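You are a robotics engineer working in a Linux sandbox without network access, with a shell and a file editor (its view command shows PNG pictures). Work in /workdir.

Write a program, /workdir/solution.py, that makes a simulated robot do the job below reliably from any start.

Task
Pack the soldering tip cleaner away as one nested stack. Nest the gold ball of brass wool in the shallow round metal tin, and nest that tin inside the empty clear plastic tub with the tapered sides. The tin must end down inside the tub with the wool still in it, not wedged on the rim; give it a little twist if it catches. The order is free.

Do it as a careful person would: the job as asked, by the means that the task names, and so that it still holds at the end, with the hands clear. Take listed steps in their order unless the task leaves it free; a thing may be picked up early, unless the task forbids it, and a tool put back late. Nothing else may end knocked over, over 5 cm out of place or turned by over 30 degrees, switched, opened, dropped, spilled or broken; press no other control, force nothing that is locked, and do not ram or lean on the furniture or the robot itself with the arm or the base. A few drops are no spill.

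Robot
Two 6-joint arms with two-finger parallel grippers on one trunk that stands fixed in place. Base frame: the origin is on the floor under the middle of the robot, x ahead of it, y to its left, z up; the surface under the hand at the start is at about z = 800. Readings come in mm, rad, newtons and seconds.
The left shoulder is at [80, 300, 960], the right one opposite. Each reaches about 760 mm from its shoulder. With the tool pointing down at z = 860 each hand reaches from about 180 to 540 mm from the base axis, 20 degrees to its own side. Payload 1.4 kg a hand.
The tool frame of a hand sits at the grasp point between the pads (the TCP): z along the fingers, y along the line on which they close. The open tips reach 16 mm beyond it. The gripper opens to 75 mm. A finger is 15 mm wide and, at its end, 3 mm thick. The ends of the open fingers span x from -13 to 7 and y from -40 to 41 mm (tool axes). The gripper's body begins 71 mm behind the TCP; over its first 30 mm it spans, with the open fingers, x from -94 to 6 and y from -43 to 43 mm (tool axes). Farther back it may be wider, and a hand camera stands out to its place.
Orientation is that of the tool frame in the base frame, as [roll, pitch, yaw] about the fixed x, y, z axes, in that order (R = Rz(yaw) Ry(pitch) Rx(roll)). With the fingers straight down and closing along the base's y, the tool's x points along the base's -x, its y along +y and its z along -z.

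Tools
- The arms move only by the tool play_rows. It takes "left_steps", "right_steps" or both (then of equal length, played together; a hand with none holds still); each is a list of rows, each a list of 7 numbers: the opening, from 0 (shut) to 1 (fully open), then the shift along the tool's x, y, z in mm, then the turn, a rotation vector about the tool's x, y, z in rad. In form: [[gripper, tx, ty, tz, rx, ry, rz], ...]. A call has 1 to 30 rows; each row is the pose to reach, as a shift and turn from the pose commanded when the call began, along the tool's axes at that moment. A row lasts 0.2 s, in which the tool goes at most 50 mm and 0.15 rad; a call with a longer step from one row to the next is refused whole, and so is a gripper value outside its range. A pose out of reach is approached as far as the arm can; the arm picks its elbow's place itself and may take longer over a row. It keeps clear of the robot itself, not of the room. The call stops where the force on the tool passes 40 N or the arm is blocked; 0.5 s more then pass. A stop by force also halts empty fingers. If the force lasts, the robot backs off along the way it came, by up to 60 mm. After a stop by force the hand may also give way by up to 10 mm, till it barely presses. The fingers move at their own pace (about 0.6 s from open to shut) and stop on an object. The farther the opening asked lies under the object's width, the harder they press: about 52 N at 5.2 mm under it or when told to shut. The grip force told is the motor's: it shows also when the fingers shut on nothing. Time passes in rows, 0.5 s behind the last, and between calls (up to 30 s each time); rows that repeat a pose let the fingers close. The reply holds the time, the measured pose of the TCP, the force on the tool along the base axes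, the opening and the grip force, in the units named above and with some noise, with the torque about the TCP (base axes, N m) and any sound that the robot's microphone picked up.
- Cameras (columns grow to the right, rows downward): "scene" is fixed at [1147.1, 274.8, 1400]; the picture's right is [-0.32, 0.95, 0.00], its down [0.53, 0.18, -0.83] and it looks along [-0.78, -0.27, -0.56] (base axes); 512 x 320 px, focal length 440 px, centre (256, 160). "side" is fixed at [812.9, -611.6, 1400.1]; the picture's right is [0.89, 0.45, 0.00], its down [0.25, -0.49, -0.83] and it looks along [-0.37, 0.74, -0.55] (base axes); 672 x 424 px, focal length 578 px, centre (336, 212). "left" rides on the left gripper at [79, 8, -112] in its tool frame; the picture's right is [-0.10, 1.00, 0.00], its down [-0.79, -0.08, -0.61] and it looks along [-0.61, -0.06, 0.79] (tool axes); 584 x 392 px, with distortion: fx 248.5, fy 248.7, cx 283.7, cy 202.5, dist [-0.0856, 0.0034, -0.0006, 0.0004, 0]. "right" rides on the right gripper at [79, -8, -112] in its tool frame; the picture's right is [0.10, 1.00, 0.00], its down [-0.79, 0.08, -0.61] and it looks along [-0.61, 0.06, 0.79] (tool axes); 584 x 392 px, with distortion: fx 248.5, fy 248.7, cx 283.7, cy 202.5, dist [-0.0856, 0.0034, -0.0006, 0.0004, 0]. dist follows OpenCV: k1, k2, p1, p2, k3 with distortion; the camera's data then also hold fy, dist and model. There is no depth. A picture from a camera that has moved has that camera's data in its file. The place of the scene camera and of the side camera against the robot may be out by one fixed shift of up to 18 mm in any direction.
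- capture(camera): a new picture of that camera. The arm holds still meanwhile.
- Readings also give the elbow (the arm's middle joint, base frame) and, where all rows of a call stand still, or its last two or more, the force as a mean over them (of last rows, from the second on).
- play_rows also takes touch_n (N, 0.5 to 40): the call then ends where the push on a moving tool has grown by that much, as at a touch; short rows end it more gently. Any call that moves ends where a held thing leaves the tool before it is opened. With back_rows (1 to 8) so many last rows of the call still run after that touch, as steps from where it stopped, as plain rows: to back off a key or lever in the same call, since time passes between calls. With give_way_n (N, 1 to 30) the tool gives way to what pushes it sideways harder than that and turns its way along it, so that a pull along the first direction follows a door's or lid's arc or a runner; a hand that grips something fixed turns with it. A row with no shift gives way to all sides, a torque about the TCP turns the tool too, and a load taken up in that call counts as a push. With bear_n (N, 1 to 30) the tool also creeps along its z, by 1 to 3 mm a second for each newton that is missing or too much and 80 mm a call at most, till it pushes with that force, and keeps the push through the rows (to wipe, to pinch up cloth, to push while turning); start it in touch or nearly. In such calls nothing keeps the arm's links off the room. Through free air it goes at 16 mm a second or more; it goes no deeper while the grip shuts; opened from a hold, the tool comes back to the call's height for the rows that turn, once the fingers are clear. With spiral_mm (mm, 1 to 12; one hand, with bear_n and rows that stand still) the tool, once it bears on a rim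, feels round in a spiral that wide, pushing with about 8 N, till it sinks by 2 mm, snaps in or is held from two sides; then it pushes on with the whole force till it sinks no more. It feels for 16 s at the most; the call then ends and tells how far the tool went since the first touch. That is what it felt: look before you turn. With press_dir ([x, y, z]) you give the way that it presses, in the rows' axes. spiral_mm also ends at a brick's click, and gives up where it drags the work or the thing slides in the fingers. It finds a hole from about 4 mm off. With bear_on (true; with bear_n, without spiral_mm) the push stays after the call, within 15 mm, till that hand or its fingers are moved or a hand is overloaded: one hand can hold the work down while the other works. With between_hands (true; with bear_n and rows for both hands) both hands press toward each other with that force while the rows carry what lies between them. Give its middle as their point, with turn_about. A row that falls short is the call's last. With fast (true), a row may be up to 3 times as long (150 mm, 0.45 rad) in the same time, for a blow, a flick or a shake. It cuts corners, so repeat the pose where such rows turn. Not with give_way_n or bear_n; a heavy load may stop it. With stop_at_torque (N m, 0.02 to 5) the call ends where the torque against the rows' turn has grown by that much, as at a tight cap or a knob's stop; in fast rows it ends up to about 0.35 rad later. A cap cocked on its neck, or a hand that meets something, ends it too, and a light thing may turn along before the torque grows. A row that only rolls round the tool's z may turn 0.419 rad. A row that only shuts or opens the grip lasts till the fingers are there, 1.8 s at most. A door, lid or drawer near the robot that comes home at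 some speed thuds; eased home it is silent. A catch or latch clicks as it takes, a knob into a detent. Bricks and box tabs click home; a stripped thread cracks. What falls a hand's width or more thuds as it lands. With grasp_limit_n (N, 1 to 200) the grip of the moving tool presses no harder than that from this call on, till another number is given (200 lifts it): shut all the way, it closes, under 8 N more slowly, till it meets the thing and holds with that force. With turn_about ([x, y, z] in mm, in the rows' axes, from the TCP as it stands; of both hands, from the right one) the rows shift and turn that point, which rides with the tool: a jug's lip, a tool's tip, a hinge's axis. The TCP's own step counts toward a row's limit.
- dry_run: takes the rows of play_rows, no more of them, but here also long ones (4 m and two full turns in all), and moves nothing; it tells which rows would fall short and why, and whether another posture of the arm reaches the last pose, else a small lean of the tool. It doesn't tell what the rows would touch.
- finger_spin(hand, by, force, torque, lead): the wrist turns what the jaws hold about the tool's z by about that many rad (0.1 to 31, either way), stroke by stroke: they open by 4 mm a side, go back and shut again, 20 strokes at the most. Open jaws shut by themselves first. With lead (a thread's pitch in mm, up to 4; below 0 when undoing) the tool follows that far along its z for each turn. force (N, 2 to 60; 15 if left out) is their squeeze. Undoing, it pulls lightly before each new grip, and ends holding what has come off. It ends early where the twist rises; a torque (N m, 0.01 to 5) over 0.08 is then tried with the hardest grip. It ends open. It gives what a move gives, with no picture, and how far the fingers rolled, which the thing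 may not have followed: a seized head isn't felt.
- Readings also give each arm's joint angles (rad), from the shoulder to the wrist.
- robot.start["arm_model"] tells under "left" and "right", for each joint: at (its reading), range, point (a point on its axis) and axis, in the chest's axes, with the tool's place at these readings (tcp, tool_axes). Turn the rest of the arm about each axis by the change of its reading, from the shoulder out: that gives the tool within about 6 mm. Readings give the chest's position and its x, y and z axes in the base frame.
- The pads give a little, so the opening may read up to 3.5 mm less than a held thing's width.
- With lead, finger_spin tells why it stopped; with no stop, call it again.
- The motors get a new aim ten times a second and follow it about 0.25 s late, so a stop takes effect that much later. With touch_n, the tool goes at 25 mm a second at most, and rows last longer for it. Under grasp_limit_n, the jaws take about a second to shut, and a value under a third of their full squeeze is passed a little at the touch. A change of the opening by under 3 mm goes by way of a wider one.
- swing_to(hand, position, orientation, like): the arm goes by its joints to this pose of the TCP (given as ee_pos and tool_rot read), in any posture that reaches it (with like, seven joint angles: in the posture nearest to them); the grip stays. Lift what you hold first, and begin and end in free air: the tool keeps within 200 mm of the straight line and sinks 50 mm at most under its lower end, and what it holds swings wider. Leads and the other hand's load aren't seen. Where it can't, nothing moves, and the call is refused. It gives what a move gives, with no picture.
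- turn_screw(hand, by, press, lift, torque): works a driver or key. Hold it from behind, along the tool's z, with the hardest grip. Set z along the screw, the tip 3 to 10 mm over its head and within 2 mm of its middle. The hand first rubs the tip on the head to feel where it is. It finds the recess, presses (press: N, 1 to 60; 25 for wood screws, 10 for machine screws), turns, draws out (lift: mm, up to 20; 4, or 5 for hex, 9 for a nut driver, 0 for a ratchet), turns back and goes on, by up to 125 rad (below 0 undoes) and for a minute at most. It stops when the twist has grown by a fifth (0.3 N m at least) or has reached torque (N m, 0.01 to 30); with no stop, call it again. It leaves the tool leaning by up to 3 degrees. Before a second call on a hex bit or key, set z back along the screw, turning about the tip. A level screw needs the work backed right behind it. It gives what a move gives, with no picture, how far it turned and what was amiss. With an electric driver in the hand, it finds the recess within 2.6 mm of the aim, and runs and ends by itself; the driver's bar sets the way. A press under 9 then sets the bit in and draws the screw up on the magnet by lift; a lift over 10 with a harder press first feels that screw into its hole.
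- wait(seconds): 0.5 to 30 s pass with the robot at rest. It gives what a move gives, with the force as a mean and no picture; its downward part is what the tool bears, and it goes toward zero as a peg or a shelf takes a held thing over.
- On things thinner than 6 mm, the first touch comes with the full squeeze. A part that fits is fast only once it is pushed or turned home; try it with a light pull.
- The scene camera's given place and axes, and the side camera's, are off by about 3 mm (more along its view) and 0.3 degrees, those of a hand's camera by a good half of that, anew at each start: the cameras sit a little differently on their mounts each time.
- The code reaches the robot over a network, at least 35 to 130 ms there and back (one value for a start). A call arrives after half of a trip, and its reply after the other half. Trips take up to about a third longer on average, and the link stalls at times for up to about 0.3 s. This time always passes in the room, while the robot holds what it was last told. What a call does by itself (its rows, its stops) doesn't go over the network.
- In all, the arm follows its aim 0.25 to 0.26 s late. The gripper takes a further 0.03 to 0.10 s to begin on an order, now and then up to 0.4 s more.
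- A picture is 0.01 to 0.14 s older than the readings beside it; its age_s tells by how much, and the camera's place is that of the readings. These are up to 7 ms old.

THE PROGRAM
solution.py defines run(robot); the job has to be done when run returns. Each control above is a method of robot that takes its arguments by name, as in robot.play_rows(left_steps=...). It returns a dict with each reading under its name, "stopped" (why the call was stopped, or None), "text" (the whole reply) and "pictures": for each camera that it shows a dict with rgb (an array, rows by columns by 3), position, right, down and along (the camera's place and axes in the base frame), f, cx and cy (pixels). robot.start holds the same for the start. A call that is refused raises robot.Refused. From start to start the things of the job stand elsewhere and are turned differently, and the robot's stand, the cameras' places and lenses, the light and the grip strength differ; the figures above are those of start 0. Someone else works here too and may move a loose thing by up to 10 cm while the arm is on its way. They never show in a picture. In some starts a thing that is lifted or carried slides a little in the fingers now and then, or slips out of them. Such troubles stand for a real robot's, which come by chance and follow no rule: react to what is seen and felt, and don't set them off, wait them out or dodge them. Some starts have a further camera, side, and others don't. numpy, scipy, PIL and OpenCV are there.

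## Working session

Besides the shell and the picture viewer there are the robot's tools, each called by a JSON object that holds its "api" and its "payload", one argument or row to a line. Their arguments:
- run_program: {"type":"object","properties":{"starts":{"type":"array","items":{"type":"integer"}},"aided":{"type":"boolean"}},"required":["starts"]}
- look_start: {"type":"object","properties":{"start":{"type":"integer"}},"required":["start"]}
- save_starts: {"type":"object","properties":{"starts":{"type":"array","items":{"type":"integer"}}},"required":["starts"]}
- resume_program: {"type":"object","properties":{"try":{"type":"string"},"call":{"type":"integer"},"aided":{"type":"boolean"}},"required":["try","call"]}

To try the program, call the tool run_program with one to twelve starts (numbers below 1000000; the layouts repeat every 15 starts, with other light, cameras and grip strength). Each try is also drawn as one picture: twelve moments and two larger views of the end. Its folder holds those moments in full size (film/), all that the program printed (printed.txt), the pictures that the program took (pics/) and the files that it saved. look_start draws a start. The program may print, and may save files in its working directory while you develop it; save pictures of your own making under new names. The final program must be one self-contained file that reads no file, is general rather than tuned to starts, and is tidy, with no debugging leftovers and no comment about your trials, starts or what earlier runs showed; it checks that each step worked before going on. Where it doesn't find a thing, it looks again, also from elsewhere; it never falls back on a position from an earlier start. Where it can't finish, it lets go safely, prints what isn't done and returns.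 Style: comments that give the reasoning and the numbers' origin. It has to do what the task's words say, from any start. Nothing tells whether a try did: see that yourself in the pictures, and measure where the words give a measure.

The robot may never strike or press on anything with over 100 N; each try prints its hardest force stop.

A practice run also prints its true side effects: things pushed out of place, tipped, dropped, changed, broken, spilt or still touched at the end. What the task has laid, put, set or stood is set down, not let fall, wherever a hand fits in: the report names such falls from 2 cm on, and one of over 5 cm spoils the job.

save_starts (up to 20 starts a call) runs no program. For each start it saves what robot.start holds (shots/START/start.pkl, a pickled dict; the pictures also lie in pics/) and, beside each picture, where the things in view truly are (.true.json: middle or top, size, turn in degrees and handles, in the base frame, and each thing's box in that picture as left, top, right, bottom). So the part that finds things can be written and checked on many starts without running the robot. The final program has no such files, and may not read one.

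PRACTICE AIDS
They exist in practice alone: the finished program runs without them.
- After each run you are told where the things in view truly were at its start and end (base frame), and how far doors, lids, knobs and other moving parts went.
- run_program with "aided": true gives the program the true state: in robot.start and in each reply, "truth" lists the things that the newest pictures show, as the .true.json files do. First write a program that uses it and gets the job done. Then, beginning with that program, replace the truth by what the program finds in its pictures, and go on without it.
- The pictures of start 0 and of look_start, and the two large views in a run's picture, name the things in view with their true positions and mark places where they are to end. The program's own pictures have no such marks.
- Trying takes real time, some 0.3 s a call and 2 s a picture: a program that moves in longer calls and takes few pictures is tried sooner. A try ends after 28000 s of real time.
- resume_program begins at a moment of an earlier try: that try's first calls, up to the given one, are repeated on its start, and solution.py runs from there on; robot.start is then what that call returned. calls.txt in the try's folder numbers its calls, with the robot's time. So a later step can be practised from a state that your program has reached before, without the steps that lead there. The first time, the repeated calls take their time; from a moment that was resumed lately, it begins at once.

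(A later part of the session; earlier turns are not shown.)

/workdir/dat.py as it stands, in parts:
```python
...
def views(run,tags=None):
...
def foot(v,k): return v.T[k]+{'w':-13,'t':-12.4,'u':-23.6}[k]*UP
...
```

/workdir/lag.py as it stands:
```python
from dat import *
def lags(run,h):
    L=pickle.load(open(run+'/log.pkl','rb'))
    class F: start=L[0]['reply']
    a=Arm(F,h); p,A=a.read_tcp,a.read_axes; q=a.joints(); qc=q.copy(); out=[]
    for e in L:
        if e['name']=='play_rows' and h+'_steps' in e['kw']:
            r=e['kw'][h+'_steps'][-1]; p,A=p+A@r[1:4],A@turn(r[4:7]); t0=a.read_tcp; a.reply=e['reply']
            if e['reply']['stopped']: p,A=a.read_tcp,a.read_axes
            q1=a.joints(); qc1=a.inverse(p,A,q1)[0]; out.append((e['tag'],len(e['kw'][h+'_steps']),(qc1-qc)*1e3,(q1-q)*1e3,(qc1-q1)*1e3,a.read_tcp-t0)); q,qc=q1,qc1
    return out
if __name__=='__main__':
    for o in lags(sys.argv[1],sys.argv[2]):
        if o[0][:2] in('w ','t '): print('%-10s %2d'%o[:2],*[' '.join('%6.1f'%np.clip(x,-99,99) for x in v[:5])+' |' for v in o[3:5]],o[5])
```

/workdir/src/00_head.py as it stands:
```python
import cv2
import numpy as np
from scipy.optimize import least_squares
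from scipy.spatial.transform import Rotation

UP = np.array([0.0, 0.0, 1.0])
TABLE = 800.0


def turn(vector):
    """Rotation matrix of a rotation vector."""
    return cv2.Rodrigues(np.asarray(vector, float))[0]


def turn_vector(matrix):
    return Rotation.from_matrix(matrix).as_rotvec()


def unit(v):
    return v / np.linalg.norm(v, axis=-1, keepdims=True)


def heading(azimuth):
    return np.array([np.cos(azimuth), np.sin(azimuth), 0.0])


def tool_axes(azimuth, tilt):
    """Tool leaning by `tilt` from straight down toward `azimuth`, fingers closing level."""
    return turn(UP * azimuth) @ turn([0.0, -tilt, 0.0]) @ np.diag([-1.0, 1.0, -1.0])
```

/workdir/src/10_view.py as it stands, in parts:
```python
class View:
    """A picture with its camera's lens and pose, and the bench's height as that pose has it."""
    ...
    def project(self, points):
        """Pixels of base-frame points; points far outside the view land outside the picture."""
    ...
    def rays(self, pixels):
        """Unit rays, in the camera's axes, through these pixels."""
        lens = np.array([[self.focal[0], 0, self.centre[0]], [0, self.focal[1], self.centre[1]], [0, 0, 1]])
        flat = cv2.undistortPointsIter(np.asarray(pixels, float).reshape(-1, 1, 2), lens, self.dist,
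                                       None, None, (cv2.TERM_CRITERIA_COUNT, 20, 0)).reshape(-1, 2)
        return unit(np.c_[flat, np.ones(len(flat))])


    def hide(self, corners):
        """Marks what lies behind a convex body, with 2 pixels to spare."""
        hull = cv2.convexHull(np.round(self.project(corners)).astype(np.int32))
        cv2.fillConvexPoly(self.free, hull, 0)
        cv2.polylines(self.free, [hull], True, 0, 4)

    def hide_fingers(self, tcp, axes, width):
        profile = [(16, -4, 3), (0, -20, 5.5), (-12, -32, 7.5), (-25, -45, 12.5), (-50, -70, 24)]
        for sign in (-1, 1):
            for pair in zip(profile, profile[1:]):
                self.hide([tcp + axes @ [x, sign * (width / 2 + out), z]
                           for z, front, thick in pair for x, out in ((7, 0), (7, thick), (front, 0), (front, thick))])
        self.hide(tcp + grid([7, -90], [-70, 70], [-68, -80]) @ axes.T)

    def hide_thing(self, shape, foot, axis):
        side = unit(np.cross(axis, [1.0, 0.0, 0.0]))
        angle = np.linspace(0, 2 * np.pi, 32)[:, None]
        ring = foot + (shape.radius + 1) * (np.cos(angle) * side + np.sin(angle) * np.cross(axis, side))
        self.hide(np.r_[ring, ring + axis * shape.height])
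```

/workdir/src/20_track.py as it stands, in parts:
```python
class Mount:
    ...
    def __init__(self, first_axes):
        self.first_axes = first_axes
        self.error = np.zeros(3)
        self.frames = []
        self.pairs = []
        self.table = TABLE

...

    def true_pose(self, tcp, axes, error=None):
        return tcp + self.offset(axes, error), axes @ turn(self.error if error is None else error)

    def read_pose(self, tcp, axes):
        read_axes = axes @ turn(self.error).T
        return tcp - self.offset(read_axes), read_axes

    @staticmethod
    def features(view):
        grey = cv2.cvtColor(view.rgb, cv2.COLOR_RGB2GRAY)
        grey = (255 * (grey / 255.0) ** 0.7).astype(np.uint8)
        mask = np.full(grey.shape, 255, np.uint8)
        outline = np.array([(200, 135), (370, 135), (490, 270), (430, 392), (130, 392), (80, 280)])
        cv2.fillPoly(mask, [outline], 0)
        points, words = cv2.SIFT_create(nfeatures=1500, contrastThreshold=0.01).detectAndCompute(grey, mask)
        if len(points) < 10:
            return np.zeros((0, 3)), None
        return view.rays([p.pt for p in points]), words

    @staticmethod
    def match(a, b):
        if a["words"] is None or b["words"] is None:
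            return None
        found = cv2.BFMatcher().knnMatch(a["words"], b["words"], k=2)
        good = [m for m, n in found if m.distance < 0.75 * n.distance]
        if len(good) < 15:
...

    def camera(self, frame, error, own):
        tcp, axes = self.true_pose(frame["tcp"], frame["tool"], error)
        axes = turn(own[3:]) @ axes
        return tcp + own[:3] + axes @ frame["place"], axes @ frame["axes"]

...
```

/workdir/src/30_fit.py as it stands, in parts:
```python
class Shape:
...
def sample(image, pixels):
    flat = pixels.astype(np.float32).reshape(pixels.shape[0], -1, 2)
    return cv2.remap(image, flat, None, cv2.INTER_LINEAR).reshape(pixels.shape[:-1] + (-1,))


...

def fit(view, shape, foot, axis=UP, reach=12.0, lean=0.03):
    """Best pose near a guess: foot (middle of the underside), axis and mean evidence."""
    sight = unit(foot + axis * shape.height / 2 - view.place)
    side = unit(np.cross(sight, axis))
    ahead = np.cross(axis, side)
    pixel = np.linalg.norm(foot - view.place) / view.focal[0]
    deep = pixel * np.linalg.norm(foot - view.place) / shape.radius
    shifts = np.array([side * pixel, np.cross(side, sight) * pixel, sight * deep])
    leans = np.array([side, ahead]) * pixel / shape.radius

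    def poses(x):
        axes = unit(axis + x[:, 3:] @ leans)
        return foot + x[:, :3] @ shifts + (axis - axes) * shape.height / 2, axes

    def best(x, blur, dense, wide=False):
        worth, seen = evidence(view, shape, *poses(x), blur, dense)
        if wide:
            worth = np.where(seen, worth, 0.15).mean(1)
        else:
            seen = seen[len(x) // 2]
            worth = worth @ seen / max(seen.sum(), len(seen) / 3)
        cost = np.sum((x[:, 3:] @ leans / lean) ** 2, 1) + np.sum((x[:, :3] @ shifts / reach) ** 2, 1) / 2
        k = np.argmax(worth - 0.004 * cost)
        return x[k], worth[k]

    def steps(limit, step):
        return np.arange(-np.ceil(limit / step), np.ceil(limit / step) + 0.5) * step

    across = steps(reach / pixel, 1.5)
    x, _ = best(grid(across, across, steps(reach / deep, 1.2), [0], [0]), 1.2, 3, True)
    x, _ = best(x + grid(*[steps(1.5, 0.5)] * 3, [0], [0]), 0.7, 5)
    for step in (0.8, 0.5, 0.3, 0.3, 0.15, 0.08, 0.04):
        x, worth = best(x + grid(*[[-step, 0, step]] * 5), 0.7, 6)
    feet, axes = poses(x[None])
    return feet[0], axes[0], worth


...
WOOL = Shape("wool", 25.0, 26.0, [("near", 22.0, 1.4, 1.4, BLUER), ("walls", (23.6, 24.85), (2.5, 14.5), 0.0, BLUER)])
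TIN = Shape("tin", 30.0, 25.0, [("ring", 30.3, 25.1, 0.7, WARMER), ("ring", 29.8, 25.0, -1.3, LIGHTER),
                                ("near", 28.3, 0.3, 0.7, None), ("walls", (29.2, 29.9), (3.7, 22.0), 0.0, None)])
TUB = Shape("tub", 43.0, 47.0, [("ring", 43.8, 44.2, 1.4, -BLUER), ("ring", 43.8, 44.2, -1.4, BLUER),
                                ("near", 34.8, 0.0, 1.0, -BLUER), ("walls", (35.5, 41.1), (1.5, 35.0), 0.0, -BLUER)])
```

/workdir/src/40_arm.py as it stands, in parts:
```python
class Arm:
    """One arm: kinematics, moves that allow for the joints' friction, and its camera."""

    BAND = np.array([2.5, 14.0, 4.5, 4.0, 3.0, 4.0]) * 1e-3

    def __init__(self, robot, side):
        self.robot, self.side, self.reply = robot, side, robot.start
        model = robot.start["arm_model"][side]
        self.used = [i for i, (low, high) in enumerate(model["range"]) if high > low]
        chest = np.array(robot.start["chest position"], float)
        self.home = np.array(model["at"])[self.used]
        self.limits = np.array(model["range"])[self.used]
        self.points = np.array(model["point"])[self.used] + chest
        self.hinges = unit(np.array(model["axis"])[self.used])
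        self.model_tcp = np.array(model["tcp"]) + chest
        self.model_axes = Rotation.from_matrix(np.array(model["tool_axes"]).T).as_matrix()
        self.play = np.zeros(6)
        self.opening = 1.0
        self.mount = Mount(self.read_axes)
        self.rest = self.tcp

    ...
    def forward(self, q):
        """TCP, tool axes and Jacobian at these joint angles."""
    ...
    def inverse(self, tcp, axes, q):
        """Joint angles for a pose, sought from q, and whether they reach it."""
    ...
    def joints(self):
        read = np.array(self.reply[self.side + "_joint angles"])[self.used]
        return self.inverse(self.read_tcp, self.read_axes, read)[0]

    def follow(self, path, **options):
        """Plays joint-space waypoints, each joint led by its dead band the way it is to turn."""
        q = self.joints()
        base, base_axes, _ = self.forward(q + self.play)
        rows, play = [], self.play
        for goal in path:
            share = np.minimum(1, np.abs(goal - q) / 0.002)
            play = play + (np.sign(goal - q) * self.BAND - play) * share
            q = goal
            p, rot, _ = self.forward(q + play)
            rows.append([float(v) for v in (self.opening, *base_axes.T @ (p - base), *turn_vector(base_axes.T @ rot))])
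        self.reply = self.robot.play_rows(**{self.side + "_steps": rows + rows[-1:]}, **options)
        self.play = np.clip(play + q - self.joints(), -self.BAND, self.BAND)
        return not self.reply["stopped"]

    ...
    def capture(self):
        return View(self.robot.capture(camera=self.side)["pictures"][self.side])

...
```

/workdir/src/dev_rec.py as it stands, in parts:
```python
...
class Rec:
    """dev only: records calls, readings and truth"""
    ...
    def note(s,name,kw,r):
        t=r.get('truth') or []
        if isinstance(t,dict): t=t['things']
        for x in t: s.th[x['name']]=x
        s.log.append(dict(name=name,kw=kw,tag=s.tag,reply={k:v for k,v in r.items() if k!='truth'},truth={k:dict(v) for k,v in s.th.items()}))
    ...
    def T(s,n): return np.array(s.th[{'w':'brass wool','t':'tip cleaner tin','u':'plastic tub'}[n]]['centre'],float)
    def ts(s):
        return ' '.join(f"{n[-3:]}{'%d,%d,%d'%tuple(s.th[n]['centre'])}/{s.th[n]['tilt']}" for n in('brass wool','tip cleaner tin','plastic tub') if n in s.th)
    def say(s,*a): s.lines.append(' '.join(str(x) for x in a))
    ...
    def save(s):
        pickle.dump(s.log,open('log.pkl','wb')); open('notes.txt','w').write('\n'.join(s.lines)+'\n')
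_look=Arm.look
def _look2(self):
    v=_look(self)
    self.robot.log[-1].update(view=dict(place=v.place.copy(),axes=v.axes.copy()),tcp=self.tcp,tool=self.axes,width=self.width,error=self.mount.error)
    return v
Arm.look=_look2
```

```bash
cd /workdir && cat runs/012_start1/notes.txt | sed 's/  */ /g'; python3 lag.py runs/012_start1 left | sed -n 1,26p
```

```text
steps [-0.7 0. -3.2] [ 0.1 -0.1 -0.4] [-0. 0.3 -1.4] [ 0.3 -0.3 -0.2] [ 0.1 -0.4 -1.3] [ 0.4 0.5 -0.4] [-0.8 -0.4 -2.9] [ 0.2 -0. -0.5] [ 0.5 0.1 -1. ] [ 0.3 0. -0.3] [-0.6 -0.1 -2.6] [0.1 0. 0. ] [ 0.5 0. -0.3] [-0.3 -0.2 -2.1] wait [ 0. 0. -0.1] [ 0. 0. -0.1] [-0.1 -0.2 -0.2]
steps4 ([-0.2, 0.4, -3.3], [-0.1, -0.0, 0.0]) ([0.1, -0.1, -3.2], [0.0, 0.0, 0.2]) ([0.7, -0.5, -4.2], [0.0, 0.0, -0.1]) ([-0.3, 0.2, -2.6], [0.0, 0.0, 0.0]) ([-0.1, -0.2, -3.2], [0.0, 0.0, 0.0]) ([0.7, 0.4, -1.0], [0.0, 0.0, 0.0])
rows 1 [ 1. -0.2 -14.8] [-0.1 -0. -0.2] [ 2.2 0.1 -11.7] [-0.1 0.1 -0.1] [ 1.1 -0.1 -12. ] [-0.3 -0.2 -1.2]
rows 3 [ 0.2 -0.3 -14. ] [-0.1 -0. 0. ] [ 0.7 -0. -12.1] [0. 0.2 0.2] [ 1.3 -0.5 -11.5] [ 0. 0. -0.1]
rows 10 [ 0.4 -0.1 -13.8] [0. 0. 0.1] [ 0.7 0.2 -13.9] [-0.1 -0. -0.1] [ 1.2 -0.3 -12. ] [-0.1 0.2 -0.7]
rows 25 [ 2. -1.4 -9.9] [ 0. 0. -0.1] [ 0.4 0.1 -13.4] [-0.3 -0.1 -0.3] [ 1.2 -0.3 -11.8] [ 0. 0. -0.1]
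fwd [ 0.9 -0.7 1.4] [2.5 1.1 4.8] [ 1.4 -0. 2.8] [ 2.5 -0.9 2.9] [1.5 0.4 0.4] [ 1.3 0. -1.1] [1.6 0. 0.3] [ 1.7 -0.1 0.2] back [-0.9 1. -0.6] [-2.2 -0.8 -4.2] [-2.1 -0.1 -5.1] [-1.6 0.3 -2.9] [-2.2 -0.1 -1.3] [-0.9 1.1 0. ] [-1.9 -1. 0.1] [-1.6 0.5 0.5] [-1.1 -1. -0.3] [-1.3 0.8 0. ]
w x        15   99.0   99.0  -99.0  -99.0    6.5 |    3.5   13.5   -6.6  -15.4    3.2 | [ 225.1 -236.6   58.8]
w x         4    1.7  -16.6   99.0  -99.0    1.1 |    2.8   -4.1   11.7  -10.6    2.2 | [  5.3  -3.2 -17.3]
w x         1   -0.1   -0.3   11.5   -8.2   -0.1 |    2.8   -3.6    5.9   -8.2    2.2 | [-0.6  0.3 -3.2]
w x         1    0.1   -1.5    5.4   -5.9    0.1 |    2.7   -1.9    6.1   -8.1    2.2 | [ 0.1 -0.1 -0.4]
w x         1   -0.6    2.3    0.4   -0.6   -0.4 |    3.3   -3.9   11.2  -13.2    2.6 | [ 0.1  0.3 -1.4]
w x         1    0.2   -1.4    5.0   -6.6   -1.3 |    3.1   -2.2   11.6  -12.3    3.9 | [ 0.2 -0.4 -0.2]
w x         1    0.8    0.6    4.2   -4.7    0.6 |    2.3   -2.4   12.8  -13.3    3.3 | [-0.1 -0.4 -1.3]
w x         1   -1.3    0.3    2.1   -4.4   -1.5 |    3.6   -2.4   16.0  -14.5    4.8 | [ 0.6  0.3 -0.4]
w x         1    1.5   -2.7   15.8  -12.1    3.1 |    2.1    0.7    5.4   -8.0    1.8 | [-0.9 -0.1 -2.9]
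w x         1    0.0    0.3    2.0   -3.3    0.0 |    2.1    0.9    8.5  -10.3    1.7 | [ 0.2 -0.1 -0.5]
w x         1   -0.2    0.9    3.5   -6.4   -0.1 |    2.3    0.5   10.1   -9.5    1.9 | [ 0.5 -0.1 -1. ]
w x         1   -0.0   -0.3    2.8   -4.5   -0.0 |    2.4    1.3   12.3  -10.5    1.9 | [ 0.3 -0.1 -0.3]
w x         1    0.4   -0.3    9.8   -7.4    1.0 |    1.9    2.1    7.5   -8.6    0.9 | [-0.6  0.1 -2.6]
w x         1   -0.1    0.5   -0.9    0.4   -0.1 |    2.0    2.3   13.3  -14.4    0.9 | [0.1 0.  0. ]
w x         1   -0.2   -2.1    7.8  -10.7   -0.9 |    2.2    5.0   10.3   -9.2    1.8 | [ 0.5 -0.2 -0.3]
w x         1    0.1    1.1    5.3   -4.4   -1.3 |    2.0    4.6    9.8  -10.3    3.1 | [-0.4 -0.1 -2.1]
w x         3   -3.2   29.1  -99.0   99.0   -0.0 |    0.6    8.6  -15.9    9.3    2.2 | [-3.   3.3 23.7]
w x         3    3.2  -10.3   86.1  -87.8    3.2 |    0.5  -17.3   16.3  -15.6   -1.0 | [  0.6  -1.9 -15.4]
w x         3   -0.7   -0.6   14.2  -13.6   -0.5 |    1.2  -15.9   16.6  -17.3   -0.5 | [ 0.   0.4 -3.3]
w x         3    0.1   -1.5   16.5  -17.0   -0.1 |    1.1  -13.3   14.1  -15.3   -0.4 | [ 0.  -0.1 -3.2]
w x         3    0.9   -0.4   19.2  -23.9    0.4 |    0.1  -11.6    8.3   -6.2   -0.9 | [ 0.5 -0.7 -4. ]
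w x         3   -0.4   -0.7   12.1  -11.3   -0.3 |    0.5   -9.4    9.4   -9.6   -0.6 | [-0.2  0.3 -2.7]
w x         3    0.3   -1.6   16.6  -17.1    0.2 |    0.2   -6.0    5.4   -6.9   -0.8 | [-0.2 -0.1 -3.2]
w x         3   -0.8   -0.9    8.3  -12.4   -0.5 |    1.0   -3.1    9.3   -8.8   -0.3 | [ 0.8  0.1 -1. ]
w x         3   -1.9   14.8  -99.0   99.0   -2.1 |    0.6   14.4  -19.1   22.2   -1.8 | [-0.6  1.1 35. ]
w x         3    2.7  -10.9   90.6  -75.7    1.7 |   -0.2  -12.1   13.5  -12.7   -3.8 | [ -2.4  -0.5 -18.4]
```

```bash
cd /workdir && python3 - <<'EOF'
from dat import *
def stat(v,P):
    c=sample(cv2.GaussianBlur(v.rgb.astype(np.float32),(0,0),1.2),v.project(P)[None])[0]; r,g,b=np.median(c,0)
    return '%3d s%.2f h%.2f'%(r,(r-b)/r,(g-b)/max(r-b,1))
ang=np.linspace(0,6.28,24)
for run in ['008_start13','010_start5','011_start1','011_start3','011_start6']:
    if run[:3]=='008': continue
    for v in views('runs/'+run,['w far','w pick 30','t far']):
        out=[]
        if v.tag[0]=='w':
            f,a,w=fit(v,WOOL,foot(v,'w'),reach=15); n=unit((v.place-f)*[1,1,0]); s=np.cross(UP,n)
            out+=['top',stat(v,f+np.c_[14*np.cos(ang),14*np.sin(ang),0*ang+24]),'wall',stat(v,f+24*(np.cos(ang/4-.78)[:,None]*n+np.sin(ang/4-.78)[:,None]*s)+UP*7),'wood',stat(v,f+np.c_[45*np.cos(ang),45*np.sin(ang),0*ang])]
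        f,a,w=fit(v,TIN,foot(v,'t'),reach=15); out+=['tin',stat(v,f+np.c_[18*np.cos(ang),18*np.sin(ang),0*ang+25]),'rim',stat(v,f+np.c_[29.8*np.cos(ang),29.8*np.sin(ang),0*ang+25])]
        f,a,w=fit(v,TUB,foot(v,'u'),reach=20); out+=['tub',stat(v,f+np.c_[20*np.cos(ang),20*np.sin(ang),0*ang+5])]
        print(run,v.side[0],v.tag,*out)
EOF
```

```text
010_start5 r w far top  67 s0.58 h0.58 wall  14 s0.92 h0.28 wood  79 s0.40 h0.50 tin  20 s0.28 h0.72 rim  63 s0.30 h0.49 tub  63 s0.22 h0.51
010_start5 r w pick 30 top  45 s0.58 h0.60 wall  14 s0.94 h0.27 wood  58 s0.49 h0.41 tin  22 s0.27 h0.74 rim  35 s0.28 h0.63 tub  63 s0.23 h0.53
011_start1 r w far top  59 s0.53 h0.60 wall  14 s0.93 h0.34 wood  64 s0.49 h0.40 tin  21 s0.18 h0.72 rim  52 s0.28 h0.55 tub  59 s0.14 h0.42
011_start1 r w pick 30 top  46 s0.56 h0.58 wall  19 s0.93 h0.37 wood  57 s0.53 h0.35 tin  21 s0.19 h0.82 rim  57 s0.28 h0.60 tub  66 s0.19 h0.42
011_start1 l t far tin  67 s0.65 h0.57 rim  66 s0.47 h0.54 tub 104 s0.17 h0.45
011_start3 l w far top 116 s0.49 h0.57 wall  23 s0.94 h0.30 wood 109 s0.46 h0.45 tin  39 s0.16 h0.66 rim 168 s0.07 h0.39 tub  85 s0.15 h0.46
011_start3 l w pick 30 top 116 s0.44 h0.60 wall  28 s0.94 h0.31 wood  87 s0.40 h0.38 tin  36 s0.18 h0.67 rim 121 s0.14 h0.45 tub  78 s0.22 h0.45
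011_start3 r t far tin  97 s0.57 h0.59 rim 110 s0.45 h0.55 tub  98 s0.13 h0.45
011_start6 r w far top  80 s0.50 h0.57 wall  20 s0.93 h0.35 wood  89 s0.38 h0.43 tin  29 s0.09 h0.86 rim  72 s0.26 h0.39 tub  78 s0.12 h0.34
011_start6 r w pick 30 top  60 s0.53 h0.58 wall  26 s0.93 h0.40 wood  74 s0.45 h0.54 tin  35 s0.15 h0.81 rim  61 s0.22 h0.59 tub  80 s0.13 h0.46
011_start6 l t far tin  67 s0.71 h0.59 rim  75 s0.42 h0.51 tub 114 s0.09 h0.08
```

```bash
cd /workdir && python3 - <<'EOF'
s=open('src/20_track.py').read()
i=s.index("    @staticmethod\n    def features"); j=s.index("    @staticmethod\n    def match")
s=s[:i]+'''    @staticmethod
    def features(view):
        grey = cv2.cvtColor(view.rgb, cv2.COLOR_RGB2GRAY)
        grey = (255 * (grey / 255.0) ** 0.7).astype(np.uint8)
        mask = cv2.erode(view.free.astype(np.uint8), np.ones((15, 15)))
        points, words = cv2.SIFT_create(nfeatures=1500, contrastThreshold=0.01).detectAndCompute(grey, mask)
        if len(points) < 10:
            return np.zeros((0, 3)), None
        return view.rays([p.pt for p in points]), words

'''+s[j:]
open('src/20_track.py','w').write(s)

s=open('src/40_arm.py').read()
s=s.replace("[2.5, 14.0, 4.5, 4.0, 3.0, 4.0]","[2.5, 13.0, 8.0, 6.0, 3.0, 4.0]")
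i=s.index("    def follow")
s=s[:i]+'''    def follow(self, path, lead):
        """Plays joint-space waypoints; with `lead`, each joint is led by its dead band."""
        q = self.joints()
        base, base_axes, _ = self.forward(q + self.play)
        rows, play = [], self.play
        for goal in path:
            if lead:
                play = play + (np.sign(goal - q) * self.BAND - play) * np.minimum(1, np.abs(goal - q) / 0.002)
            q = goal
            p, rot, _ = self.forward(q + play)
            rows.append([float(v) for v in (self.opening, *base_axes.T @ (p - base), *turn_vector(base_axes.T @ rot))])
        self.reply = self.robot.play_rows(**{self.side + "_steps": rows + rows[-1:] * lead})
        self.play = np.clip(play + q - self.joints(), -self.BAND, self.BAND)
        if self.reply["stopped"]:
            raise Trouble(f"the {self.side} arm was stopped: {self.reply['stopped']}")

    def move(self, tcp, axes=None, pace=25.0):
        """Straight to a true pose at `pace` mm a row; False if the way leaves the arm's reach."""
        start, start_axes, q = self.tcp, self.axes, self.joints()
        swing = np.zeros(3) if axes is None else turn_vector(axes @ start_axes.T)
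        count = int(np.clip(np.ceil(max(np.linalg.norm(tcp - start) / pace, np.linalg.norm(swing) / 0.09)), 1, 29))
        path = []
        for share in np.arange(1, count + 1) / count:
            pose = self.mount.read_pose(start + (tcp - start) * share, turn(swing * share) @ start_axes)
            q, reached = self.inverse(*pose, q)
            if not reached:
                break
            path.append(q)
        if path:
            self.follow(path, lead=True)
        return reached

    def step(self, shift):
        q, reached = self.inverse(self.read_tcp + shift, self.read_axes, self.joints())
        if not reached:
            raise Trouble(f"the {self.side} arm is at the end of its reach")
        self.follow([q], lead=False)

    def centre(self, goal, within=1.0):
        """Small level steps till the TCP is over the goal."""
        for _ in range(10):
            miss = (goal - self.tcp) * FLAT
            if np.linalg.norm(miss) < within:
                return
            self.step(np.clip(miss * 0.9, -4, 4) + UP * np.clip(goal[2] - self.tcp[2], -2, 2))

    def sink(self, goal):
        """Down to the goal in short steps; False if something holds the hand up."""
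        pressed = 0.0
        for _ in range(40):
            miss = goal - self.tcp
            if miss[2] > -1.0:
                return True
            across = np.clip(miss * FLAT * 0.7, -1.5, 1.5) * (np.linalg.norm(miss[:2]) > 0.6) * (pressed == 0)
            down = np.clip(-miss[2], 2.5, 4.0)
            self.step(across - UP * down)
            pressed = pressed + down if goal[2] - self.tcp[2] - miss[2] < 0.7 else 0.0
            if pressed > 9:
                break
        return False

    def grip(self, width, force=None):
        self.opening = float(np.clip(width / 75.0, 0, 1))
        options = {} if force is None else {"grasp_limit_n": force}
        self.reply = self.robot.play_rows(**{self.side + "_steps": [[self.opening] + [0.0] * 6] * 3}, **options)

    def look(self):
        view = View(self.robot.capture(camera=self.side)["pictures"][self.side])
        view.hide_fingers(self.read_tcp, self.read_axes, self.width)
        view.ride(self.read_tcp, self.read_axes)
        view.carry(self.tcp, self.axes)
        return view
'''
open('src/40_arm.py','w').write(s)

s=open('src/10_view.py').read()
s=s.replace('''    def hide(self''','''    def ride(self, tcp, tool):
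        """Notes the hand's read pose, and the camera's place and axes on that hand."""
        self.read = tcp, tool
        self.seat = tool.T @ (self.place - tcp), tool.T @ self.axes

    def carry(self, tcp, tool):
        """Puts the camera where it is with the hand at this pose."""
        self.place, self.axes = tcp + tool @ self.seat[0], tool @ self.seat[1]

    def hide(self''')
open('src/10_view.py','w').write(s)

s=open('src/20_track.py').read()
i=s.index("    def camera(")
s=s[:i]+'''    def calibrate(self, views):
        """Fits the error to these views, and corrects their poses; False if they share too little."""
        frames = [dict(zip(("rays", "words"), self.features(view))) for view in views]
        pairs = [(i, j, self.match(frames[i], frames[j])) for j in range(len(views)) for i in range(j)]
        pairs = [(i, j, *rays, (rays[0] @ views[i].axes.T)[:, 2] < -0.15) for i, j, rays in pairs if rays]
        if sum(len(pair[2]) for pair in pairs) < 80:
            return False

        def residuals(x, soft):
            owns = x[4:].reshape(-1, 6)
            for view, own in zip(views, owns):
                tcp, axes = self.true_pose(*view.read, x[:3])
                view.carry(tcp + own[:3], turn(own[3:]) @ axes)
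            out = []
            for i, j, rays_a, rays_b, below in pairs:
                pa, pb = views[i].place, views[j].place
                a, b, base = rays_a @ views[i].axes.T, rays_b @ views[j].axes.T, unit(pb - pa)
                na, nb = np.cross(base, a), np.cross(base, b)
                across = np.sum(na * b, 1) / np.sqrt(np.sum(na * na + nb * nb, 1) + 1e-9)
                spot = pa + a * ((x[3] - pa[2]) / np.minimum(a[:, 2], -0.05))[:, None]
                along = np.sum(unit(spot - pb) * np.cross(unit(nb), b), 1)
                out += [across / 0.0012, along[below] / 0.0018]
            r = np.concatenate(out) / soft
            r = np.sign(r) * np.sqrt(2 * np.log1p(r * r / 2))
            return np.r_[r, (owns / [1.0, 1.0, 1.0, 0.008, 0.008, 0.008]).ravel(), x[:3] / 0.1, (x[3] - TABLE) / 3.0]

        x = np.r_[self.error, TABLE, np.zeros(6 * len(views))]
        scale = np.r_[[0.01] * 3, 1.0, [1.0, 1.0, 1.0, 0.01, 0.01, 0.01] * len(views)]
        for soft in (20.0, 6.0, 2.0, 1.0):
            x = least_squares(residuals, x, args=(soft,), x_scale=scale, max_nfev=12).x
        residuals(x, 1.0)
        self.error, self.table, self.known = x[:3], x[3], True
        return True
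'''
s=s.replace("        self.frames = []\n        self.pairs = []\n","        self.known = False\n")
open('src/20_track.py','w').write(s)

s=open('src/00_head.py').read()
s=s.replace("TABLE = 800.0\n","FLAT = np.array([1.0, 1.0, 0.0])\nTABLE = 800.0\n\n\nclass Trouble(Exception):\n    \"\"\"A step has not worked; the job takes stock and goes on from there.\"\"\"\n")
open('src/00_head.py','w').write(s)

s=open('src/30_fit.py').read()
s=s.replace("def fit(view, shape, foot, axis=UP, reach=12.0, lean=0.03):","def fit(view, shape, foot, axis=UP, reach=12.0, lean=0.03, depth=None):")
s=s.replace("        cost = np.sum((x[:, 3:] @ leans / lean) ** 2, 1) + np.sum((x[:, :3] @ shifts / reach) ** 2, 1) / 2\n",
"        cost = np.sum((x[:, 3:] @ leans / lean) ** 2, 1) + np.sum((x[:, :3] * slack) ** 2, 1) / 2\n")
s=s.replace("    leans = np","    depth = depth or reach\n    slack = np.array([pixel / reach, pixel / reach, deep / depth])\n    leans = np")
s=s.replace("steps(reach / deep, 1.2)","steps(depth / deep, 1.2)")
open('src/30_fit.py','w').write(s)
EOF
cat > src/50_job.py <<'EOF'


TIP = np.array([6.0, 0.0, 16.0])
GRIP_HEIGHT = {WOOL: 12.0, TIN: 15.0}
STEEPEST, FLATTEST = np.radians(30), np.radians(57)


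class Job:
    def __init__(self, robot):
        self.robot = robot
        self.arms = [Arm(robot, side) for side in ("left", "right")]
        self.arm = None
        self.places = {}
        self.held = None

    def use(self, arm):
        """Makes this the working arm; the other one goes back to its own side first."""
        if self.arm not in (None, arm):
            self.park()
        self.arm = arm
        if not arm.mount.known:
            self.survey()

    def rise(self):
        arm = self.arm
        if arm.tcp[2] < TABLE + 85:
            arm.move(arm.tcp * FLAT + UP * (TABLE + 90) - heading(arm.azimuth(arm.tcp)) * 10, pace=12.0)

    def park(self):
        self.rise()
        arm, self.arm = self.arm, None
        arm.move(arm.tcp * FLAT + UP * (TABLE + 150) - heading(arm.azimuth(arm.tcp)) * 70)
        arm.move(arm.rest + UP * 60, tool_axes(0.0, 0.3), pace=35.0)

    def look_from(self, radius, azimuth, height, yaw, tilt):
        arm = self.arm
        self.rise()
        arm.move(arm.base + heading(azimuth) * radius + UP * (TABLE + height), tool_axes(yaw, tilt), pace=35.0)
        return arm.look()

    def survey(self):
        arm = self.arm
        inward = -np.sign(arm.base[1])
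        self.tag("survey")
        views = [self.look_from(radius, inward * azimuth, height, inward * yaw, tilt)
                 for radius, azimuth, height, yaw, tilt in SURVEY]
        if not arm.mount.known and not arm.mount.calibrate(views):
            raise Trouble(f"the {arm.side} hand's pictures share too little to calibrate it")
        self.note("mount", arm.side, np.degrees(arm.mount.error).round(1), round(arm.mount.table, 1))
        self.surveyed(views)
        for shape in (WOOL, TIN, TUB):
            if shape not in self.places:
                found = self.find(views, shape)
                if found is not None:
                    self.places[shape] = found

    def lookout(self, place):
        arm = self.arm
        azimuth = arm.azimuth(place)
        radius = np.clip(np.linalg.norm((place - arm.base) * FLAT) - 80, 330, 560)
        return self.look_from(radius, azimuth, 140, azimuth, 0.7)

    def locate(self, shape):
        self.tag(shape.name + " far")
        found = self.find([self.lookout(self.places[shape])], shape)
        if found is None:
            del self.places[shape]
            raise Trouble(f"the {shape.name} is not where it was")
        self.places[shape] = found
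        return found

    def follow(self, view, shape):
        foot, axis, worth = fit(view, shape, self.places[shape], reach=10.0)
        self.fitted(view, shape, foot, axis, worth)
        if worth < 0.25 or not self.plausible(view, shape, foot):
            foot = self.find([view], shape)
            if foot is None:
                raise Trouble(f"the {shape.name} is out of sight")
        moved = np.linalg.norm(foot - self.places[shape])
        self.places[shape] = foot
        return moved

    def least_tilt(self, arm, stops):
        """The most upright lean with which this arm's fingertips reach all these points."""
        q = arm.home
        for tilt in np.arange(STEEPEST, FLATTEST + 0.3, 0.0175):
            for point in stops:
                axes = tool_axes(arm.azimuth(point), tilt)
                true = point - axes @ TIP, axes
                (q, reached), (read, too) = arm.inverse(*true, arm.home), arm.inverse(*arm.mount.read_pose(*true), arm.home)
                if not (reached and too and q[2] > 0.55 and read[2] > 0.68):
                    break
            else:
                break
        return tilt

    def stops(self, shape, vessel):
        return [self.places[shape] + UP * (GRIP_HEIGHT[shape] + 30),
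                self.places[vessel] + UP * (GRIP_HEIGHT[shape] + vessel.height + 10)]

    def pick(self, shape, vessel):
        arm = self.arm
        arm.grip(75)
        stages, turns = [(15, 60), (0, 30)], 0
        while stages:
            back, up = stages[0]
            tilt = self.least_tilt(arm, self.stops(shape, vessel))
            if tilt > FLATTEST or turns > 6:
                raise Trouble(f"the {arm.side} arm cannot reach the {shape.name} and the {vessel.name}")
            azimuth = arm.azimuth(self.places[shape])
            axes = tool_axes(azimuth, tilt)
            grasp = UP * GRIP_HEIGHT[shape] + heading(azimuth) - axes @ TIP
            arm.move(self.places[shape] + grasp + UP * up - heading(azimuth) * back, axes, pace=15.0)
            self.tag(f"{shape.name} pick {up}")
            if self.follow(arm.look(), shape) > 15:
                self.rise()
                stages = [(15, 60), (0, 30)]
            else:
                stages.pop(0)
            turns += 1
        for up in (14, 0):
            grasp = self.places[shape] + UP * GRIP_HEIGHT[shape] + heading(azimuth) - arm.axes @ TIP
            arm.centre(grasp * FLAT + UP * arm.tcp[2], 1.5)
            if not arm.sink(grasp + UP * up):
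                raise Trouble(f"the hand met something on its way down to the {shape.name}")
            self.tag(f"{shape.name} pick {up}")
            if self.follow(arm.look(), shape) > 6:
                raise Trouble(f"the {shape.name} has moved")
        miss = self.places[shape] + UP * GRIP_HEIGHT[shape] + heading(azimuth) - arm.tcp - arm.axes @ TIP
        self.note("grasp", arm.side, "tilt", round(np.degrees(tilt)), "miss", (tool_axes(azimuth, 0) @ miss * [-1, 1, -1]).round(1))
        arm.grip(0, 25)
        if abs(arm.width - 2 * shape.radius + 1) > 3:
            raise Trouble(f"the fingers closed to {arm.width:.0f} mm, not on the {shape.name}")
        self.tag(f"{shape.name} grip")
        view = arm.look()
        foot, axis, worth = fit(view, shape, self.places[shape], reach=6.0, depth=2.0)
        self.fitted(view, shape, foot, axis, worth)
        self.held = shape, arm.axes.T @ (foot - arm.tcp), arm.axes.T @ UP
        self.note("held", arm.width, self.held[1].round(1))
        return tilt

    def look_past_load(self):
        arm = self.arm
        shape, foot, axis = self.held
        view = arm.look()
        foot, axis, worth = fit(view, shape, arm.tcp + arm.axes @ foot, arm.axes @ axis, reach=6.0, depth=0.5)
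        self.fitted(view, shape, foot, axis, worth)
        self.held = shape, arm.axes.T @ (foot - arm.tcp), arm.axes.T @ axis
        self.note("held", arm.width, self.held[1].round(1))
        view.hide_thing(shape, foot, axis)
        return view

    def put(self, vessel, tilt):
        arm = self.arm
        shape = self.held[0]

        def pose(foot):
            axes = tool_axes(arm.azimuth(foot), tilt)
            return foot - axes @ self.held[1], axes

        def over(height, ahead=0.0):
            place = self.places[vessel]
            return place + UP * height + heading(arm.azimuth(place)) * ahead - arm.axes @ self.held[1]

        arm.move(*pose(self.places[shape] + UP * 33), pace=10.0)
        way = (self.places[shape] - self.places[vessel]) * FLAT
        beside = self.places[vessel] + unit(way) * min(np.linalg.norm(way), shape.radius + vessel.radius + 15)
        arm.move(*pose(beside + UP * 33), pace=12.0)
        self.tag(f"{shape.name} carry 0")
        self.follow(self.look_past_load(), vessel)
        if vessel is TUB:
            arm.move(*pose(beside + UP * (vessel.height + 7)), pace=10.0)
        arm.move(*pose(self.places[vessel] + UP * (vessel.height + 8)), pace=12.0)
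        self.tag(f"{shape.name} carry 1")
        self.follow(self.look_past_load(), vessel)
        for ahead in (0.0, -3.5, 3.5, -7.0, 7.0):
            arm.centre(over(vessel.height + 6, ahead))
            self.note("aim", ahead, (arm.tcp - over(vessel.height + 6, ahead)).round(1), self.truth())
            if vessel is TUB:
                arm.sink(over(36, ahead))
            ok = arm.sink(over(14, ahead) if vessel is TIN else over(5, 3))
            height = arm.tcp[2] - over(0)[2]
            self.note("sunk", ok, round(height, 1), arm.width, self.truth())
            self.tag(f"{shape.name} low")
            arm.look()
            if height < vessel.height - 6:
                break
            arm.move(over(vessel.height + 7, ahead), pace=6.0)
            self.tag(f"{shape.name} carry 2")
            self.follow(self.look_past_load(), vessel)
        else:
            raise Trouble(f"the {shape.name} does not go into the {vessel.name}")
        arm.grip(arm.width + 5)
        self.held = None
        self.note("open", self.truth())
        arm.move(arm.tcp + UP * 30, pace=8.0)
        self.note("up", self.truth())
        arm.grip(75)
        self.tag(f"{shape.name} up")
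        arm.look()

    def transfer(self, shape, vessel):
        self.use(min(self.arms, key=lambda arm: self.least_tilt(arm, self.stops(shape, vessel))))
        self.locate(vessel)
        self.locate(shape)
        self.put(vessel, self.pick(shape, vessel))
        self.tag(f"{shape.name} check")
        self.lookout(self.places[vessel])


SURVEY = [(367, 0.19, 190, 0.3, 0.5), (444, 0.39, 190, 0.45, 0.55), (471, 0.30, 135, 0.45, 0.65), (444, 0.135, 150, 0.5, 0.7)]
EOF
sed -i 's/        self.rest = self.tcp/        self.rest = self.tcp\n        self.base = self.points[0] * FLAT/' src/40_arm.py
python3 - <<'EOF'
s=open('/workdir/src/dev_rec.py').read()
i=s.index('_look=Arm.look')
s=s[:i]+'''_look=Arm.look
def _look2(self):
    v=_look(self); v.entry=self.robot.log[-1]
    v.entry.update(view=dict(place=v.place.copy(),axes=v.axes.copy()),tcp=self.tcp,tool=self.axes,width=self.width,error=self.mount.error)
    return v
Arm.look=_look2
KEY={WOOL:'w',TIN:'t',TUB:'u'}
def tfoot(R,sh): k=KEY[sh]; return R.T(k)+{'w':-13,'t':-12.4,'u':-23.6}[k]*UP
def _tag(s,t): s.robot.tag=t
def _surveyed(s,views):
    for v in views:
        tool=v.axes@v.seat[1].T; v.entry.update(view=dict(place=v.place.copy(),axes=v.axes.copy()),tool=tool,tcp=v.place-tool@v.seat[0])
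def _fitted(s,v,sh,f,a,w):
    R=s.robot
    if R.th: R.say('   ',R.tag,sh.name,(f-tfoot(R,sh)).round(1),np.degrees(a[:2]).round(1),round(w,2))
Job.tag=_tag; Job.surveyed=_surveyed; Job.fitted=_fitted; Job.note=lambda s,*a:s.robot.say(*a); Job.truth=lambda s:s.robot.ts()
'''
open('/workdir/src/dev_rec.py','w').write(s)
EOF
cat > src/exp6.py <<'EOF'

def _find(s,views,sh):
    R=s.robot
    if len(views)>1: return tfoot(R,sh)
    f,a,w=fit(views[0],sh,tfoot(R,sh),reach=16); s.fitted(views[0],sh,f,a,w)
    return f if w>0.2 else None
Job.find=_find
Job.plausible=lambda s,v,sh,f: np.linalg.norm(f-tfoot(s.robot,sh))<20
def run(robot):
  R=Rec(robot); R.lines=[]
  try:
    j=Job(R); j.use(j.arms[1])
    for k in range(5):
        try:
            for sh in (WOOL,TIN,TUB):
                if sh not in j.places or k: j.places[sh]=tfoot(R,sh)
            if np.linalg.norm(R.T('w')-R.T('t'))>8: j.transfer(WOOL,TIN)
            if np.linalg.norm(R.T('u')-R.T('t'))>15: j.transfer(TIN,TUB)
            break
        except Trouble as t:
            R.say('TROUBLE',t,R.ts()); print(t); j.tag('trouble'); j.arm.look(); j.arm.grip(75); j.held=None; j.rise()
            if max(R.th[n]['tilt'] for n in('brass wool','tip cleaner tin'))>10: j.tag('odd'); j.lookout(R.T('w')); break
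    j.park(); R.capture(camera='scene'); print(R.ts())
  finally: R.save()
EOF
./mk.sh dev_rec exp6
```

```text
(no output)
```

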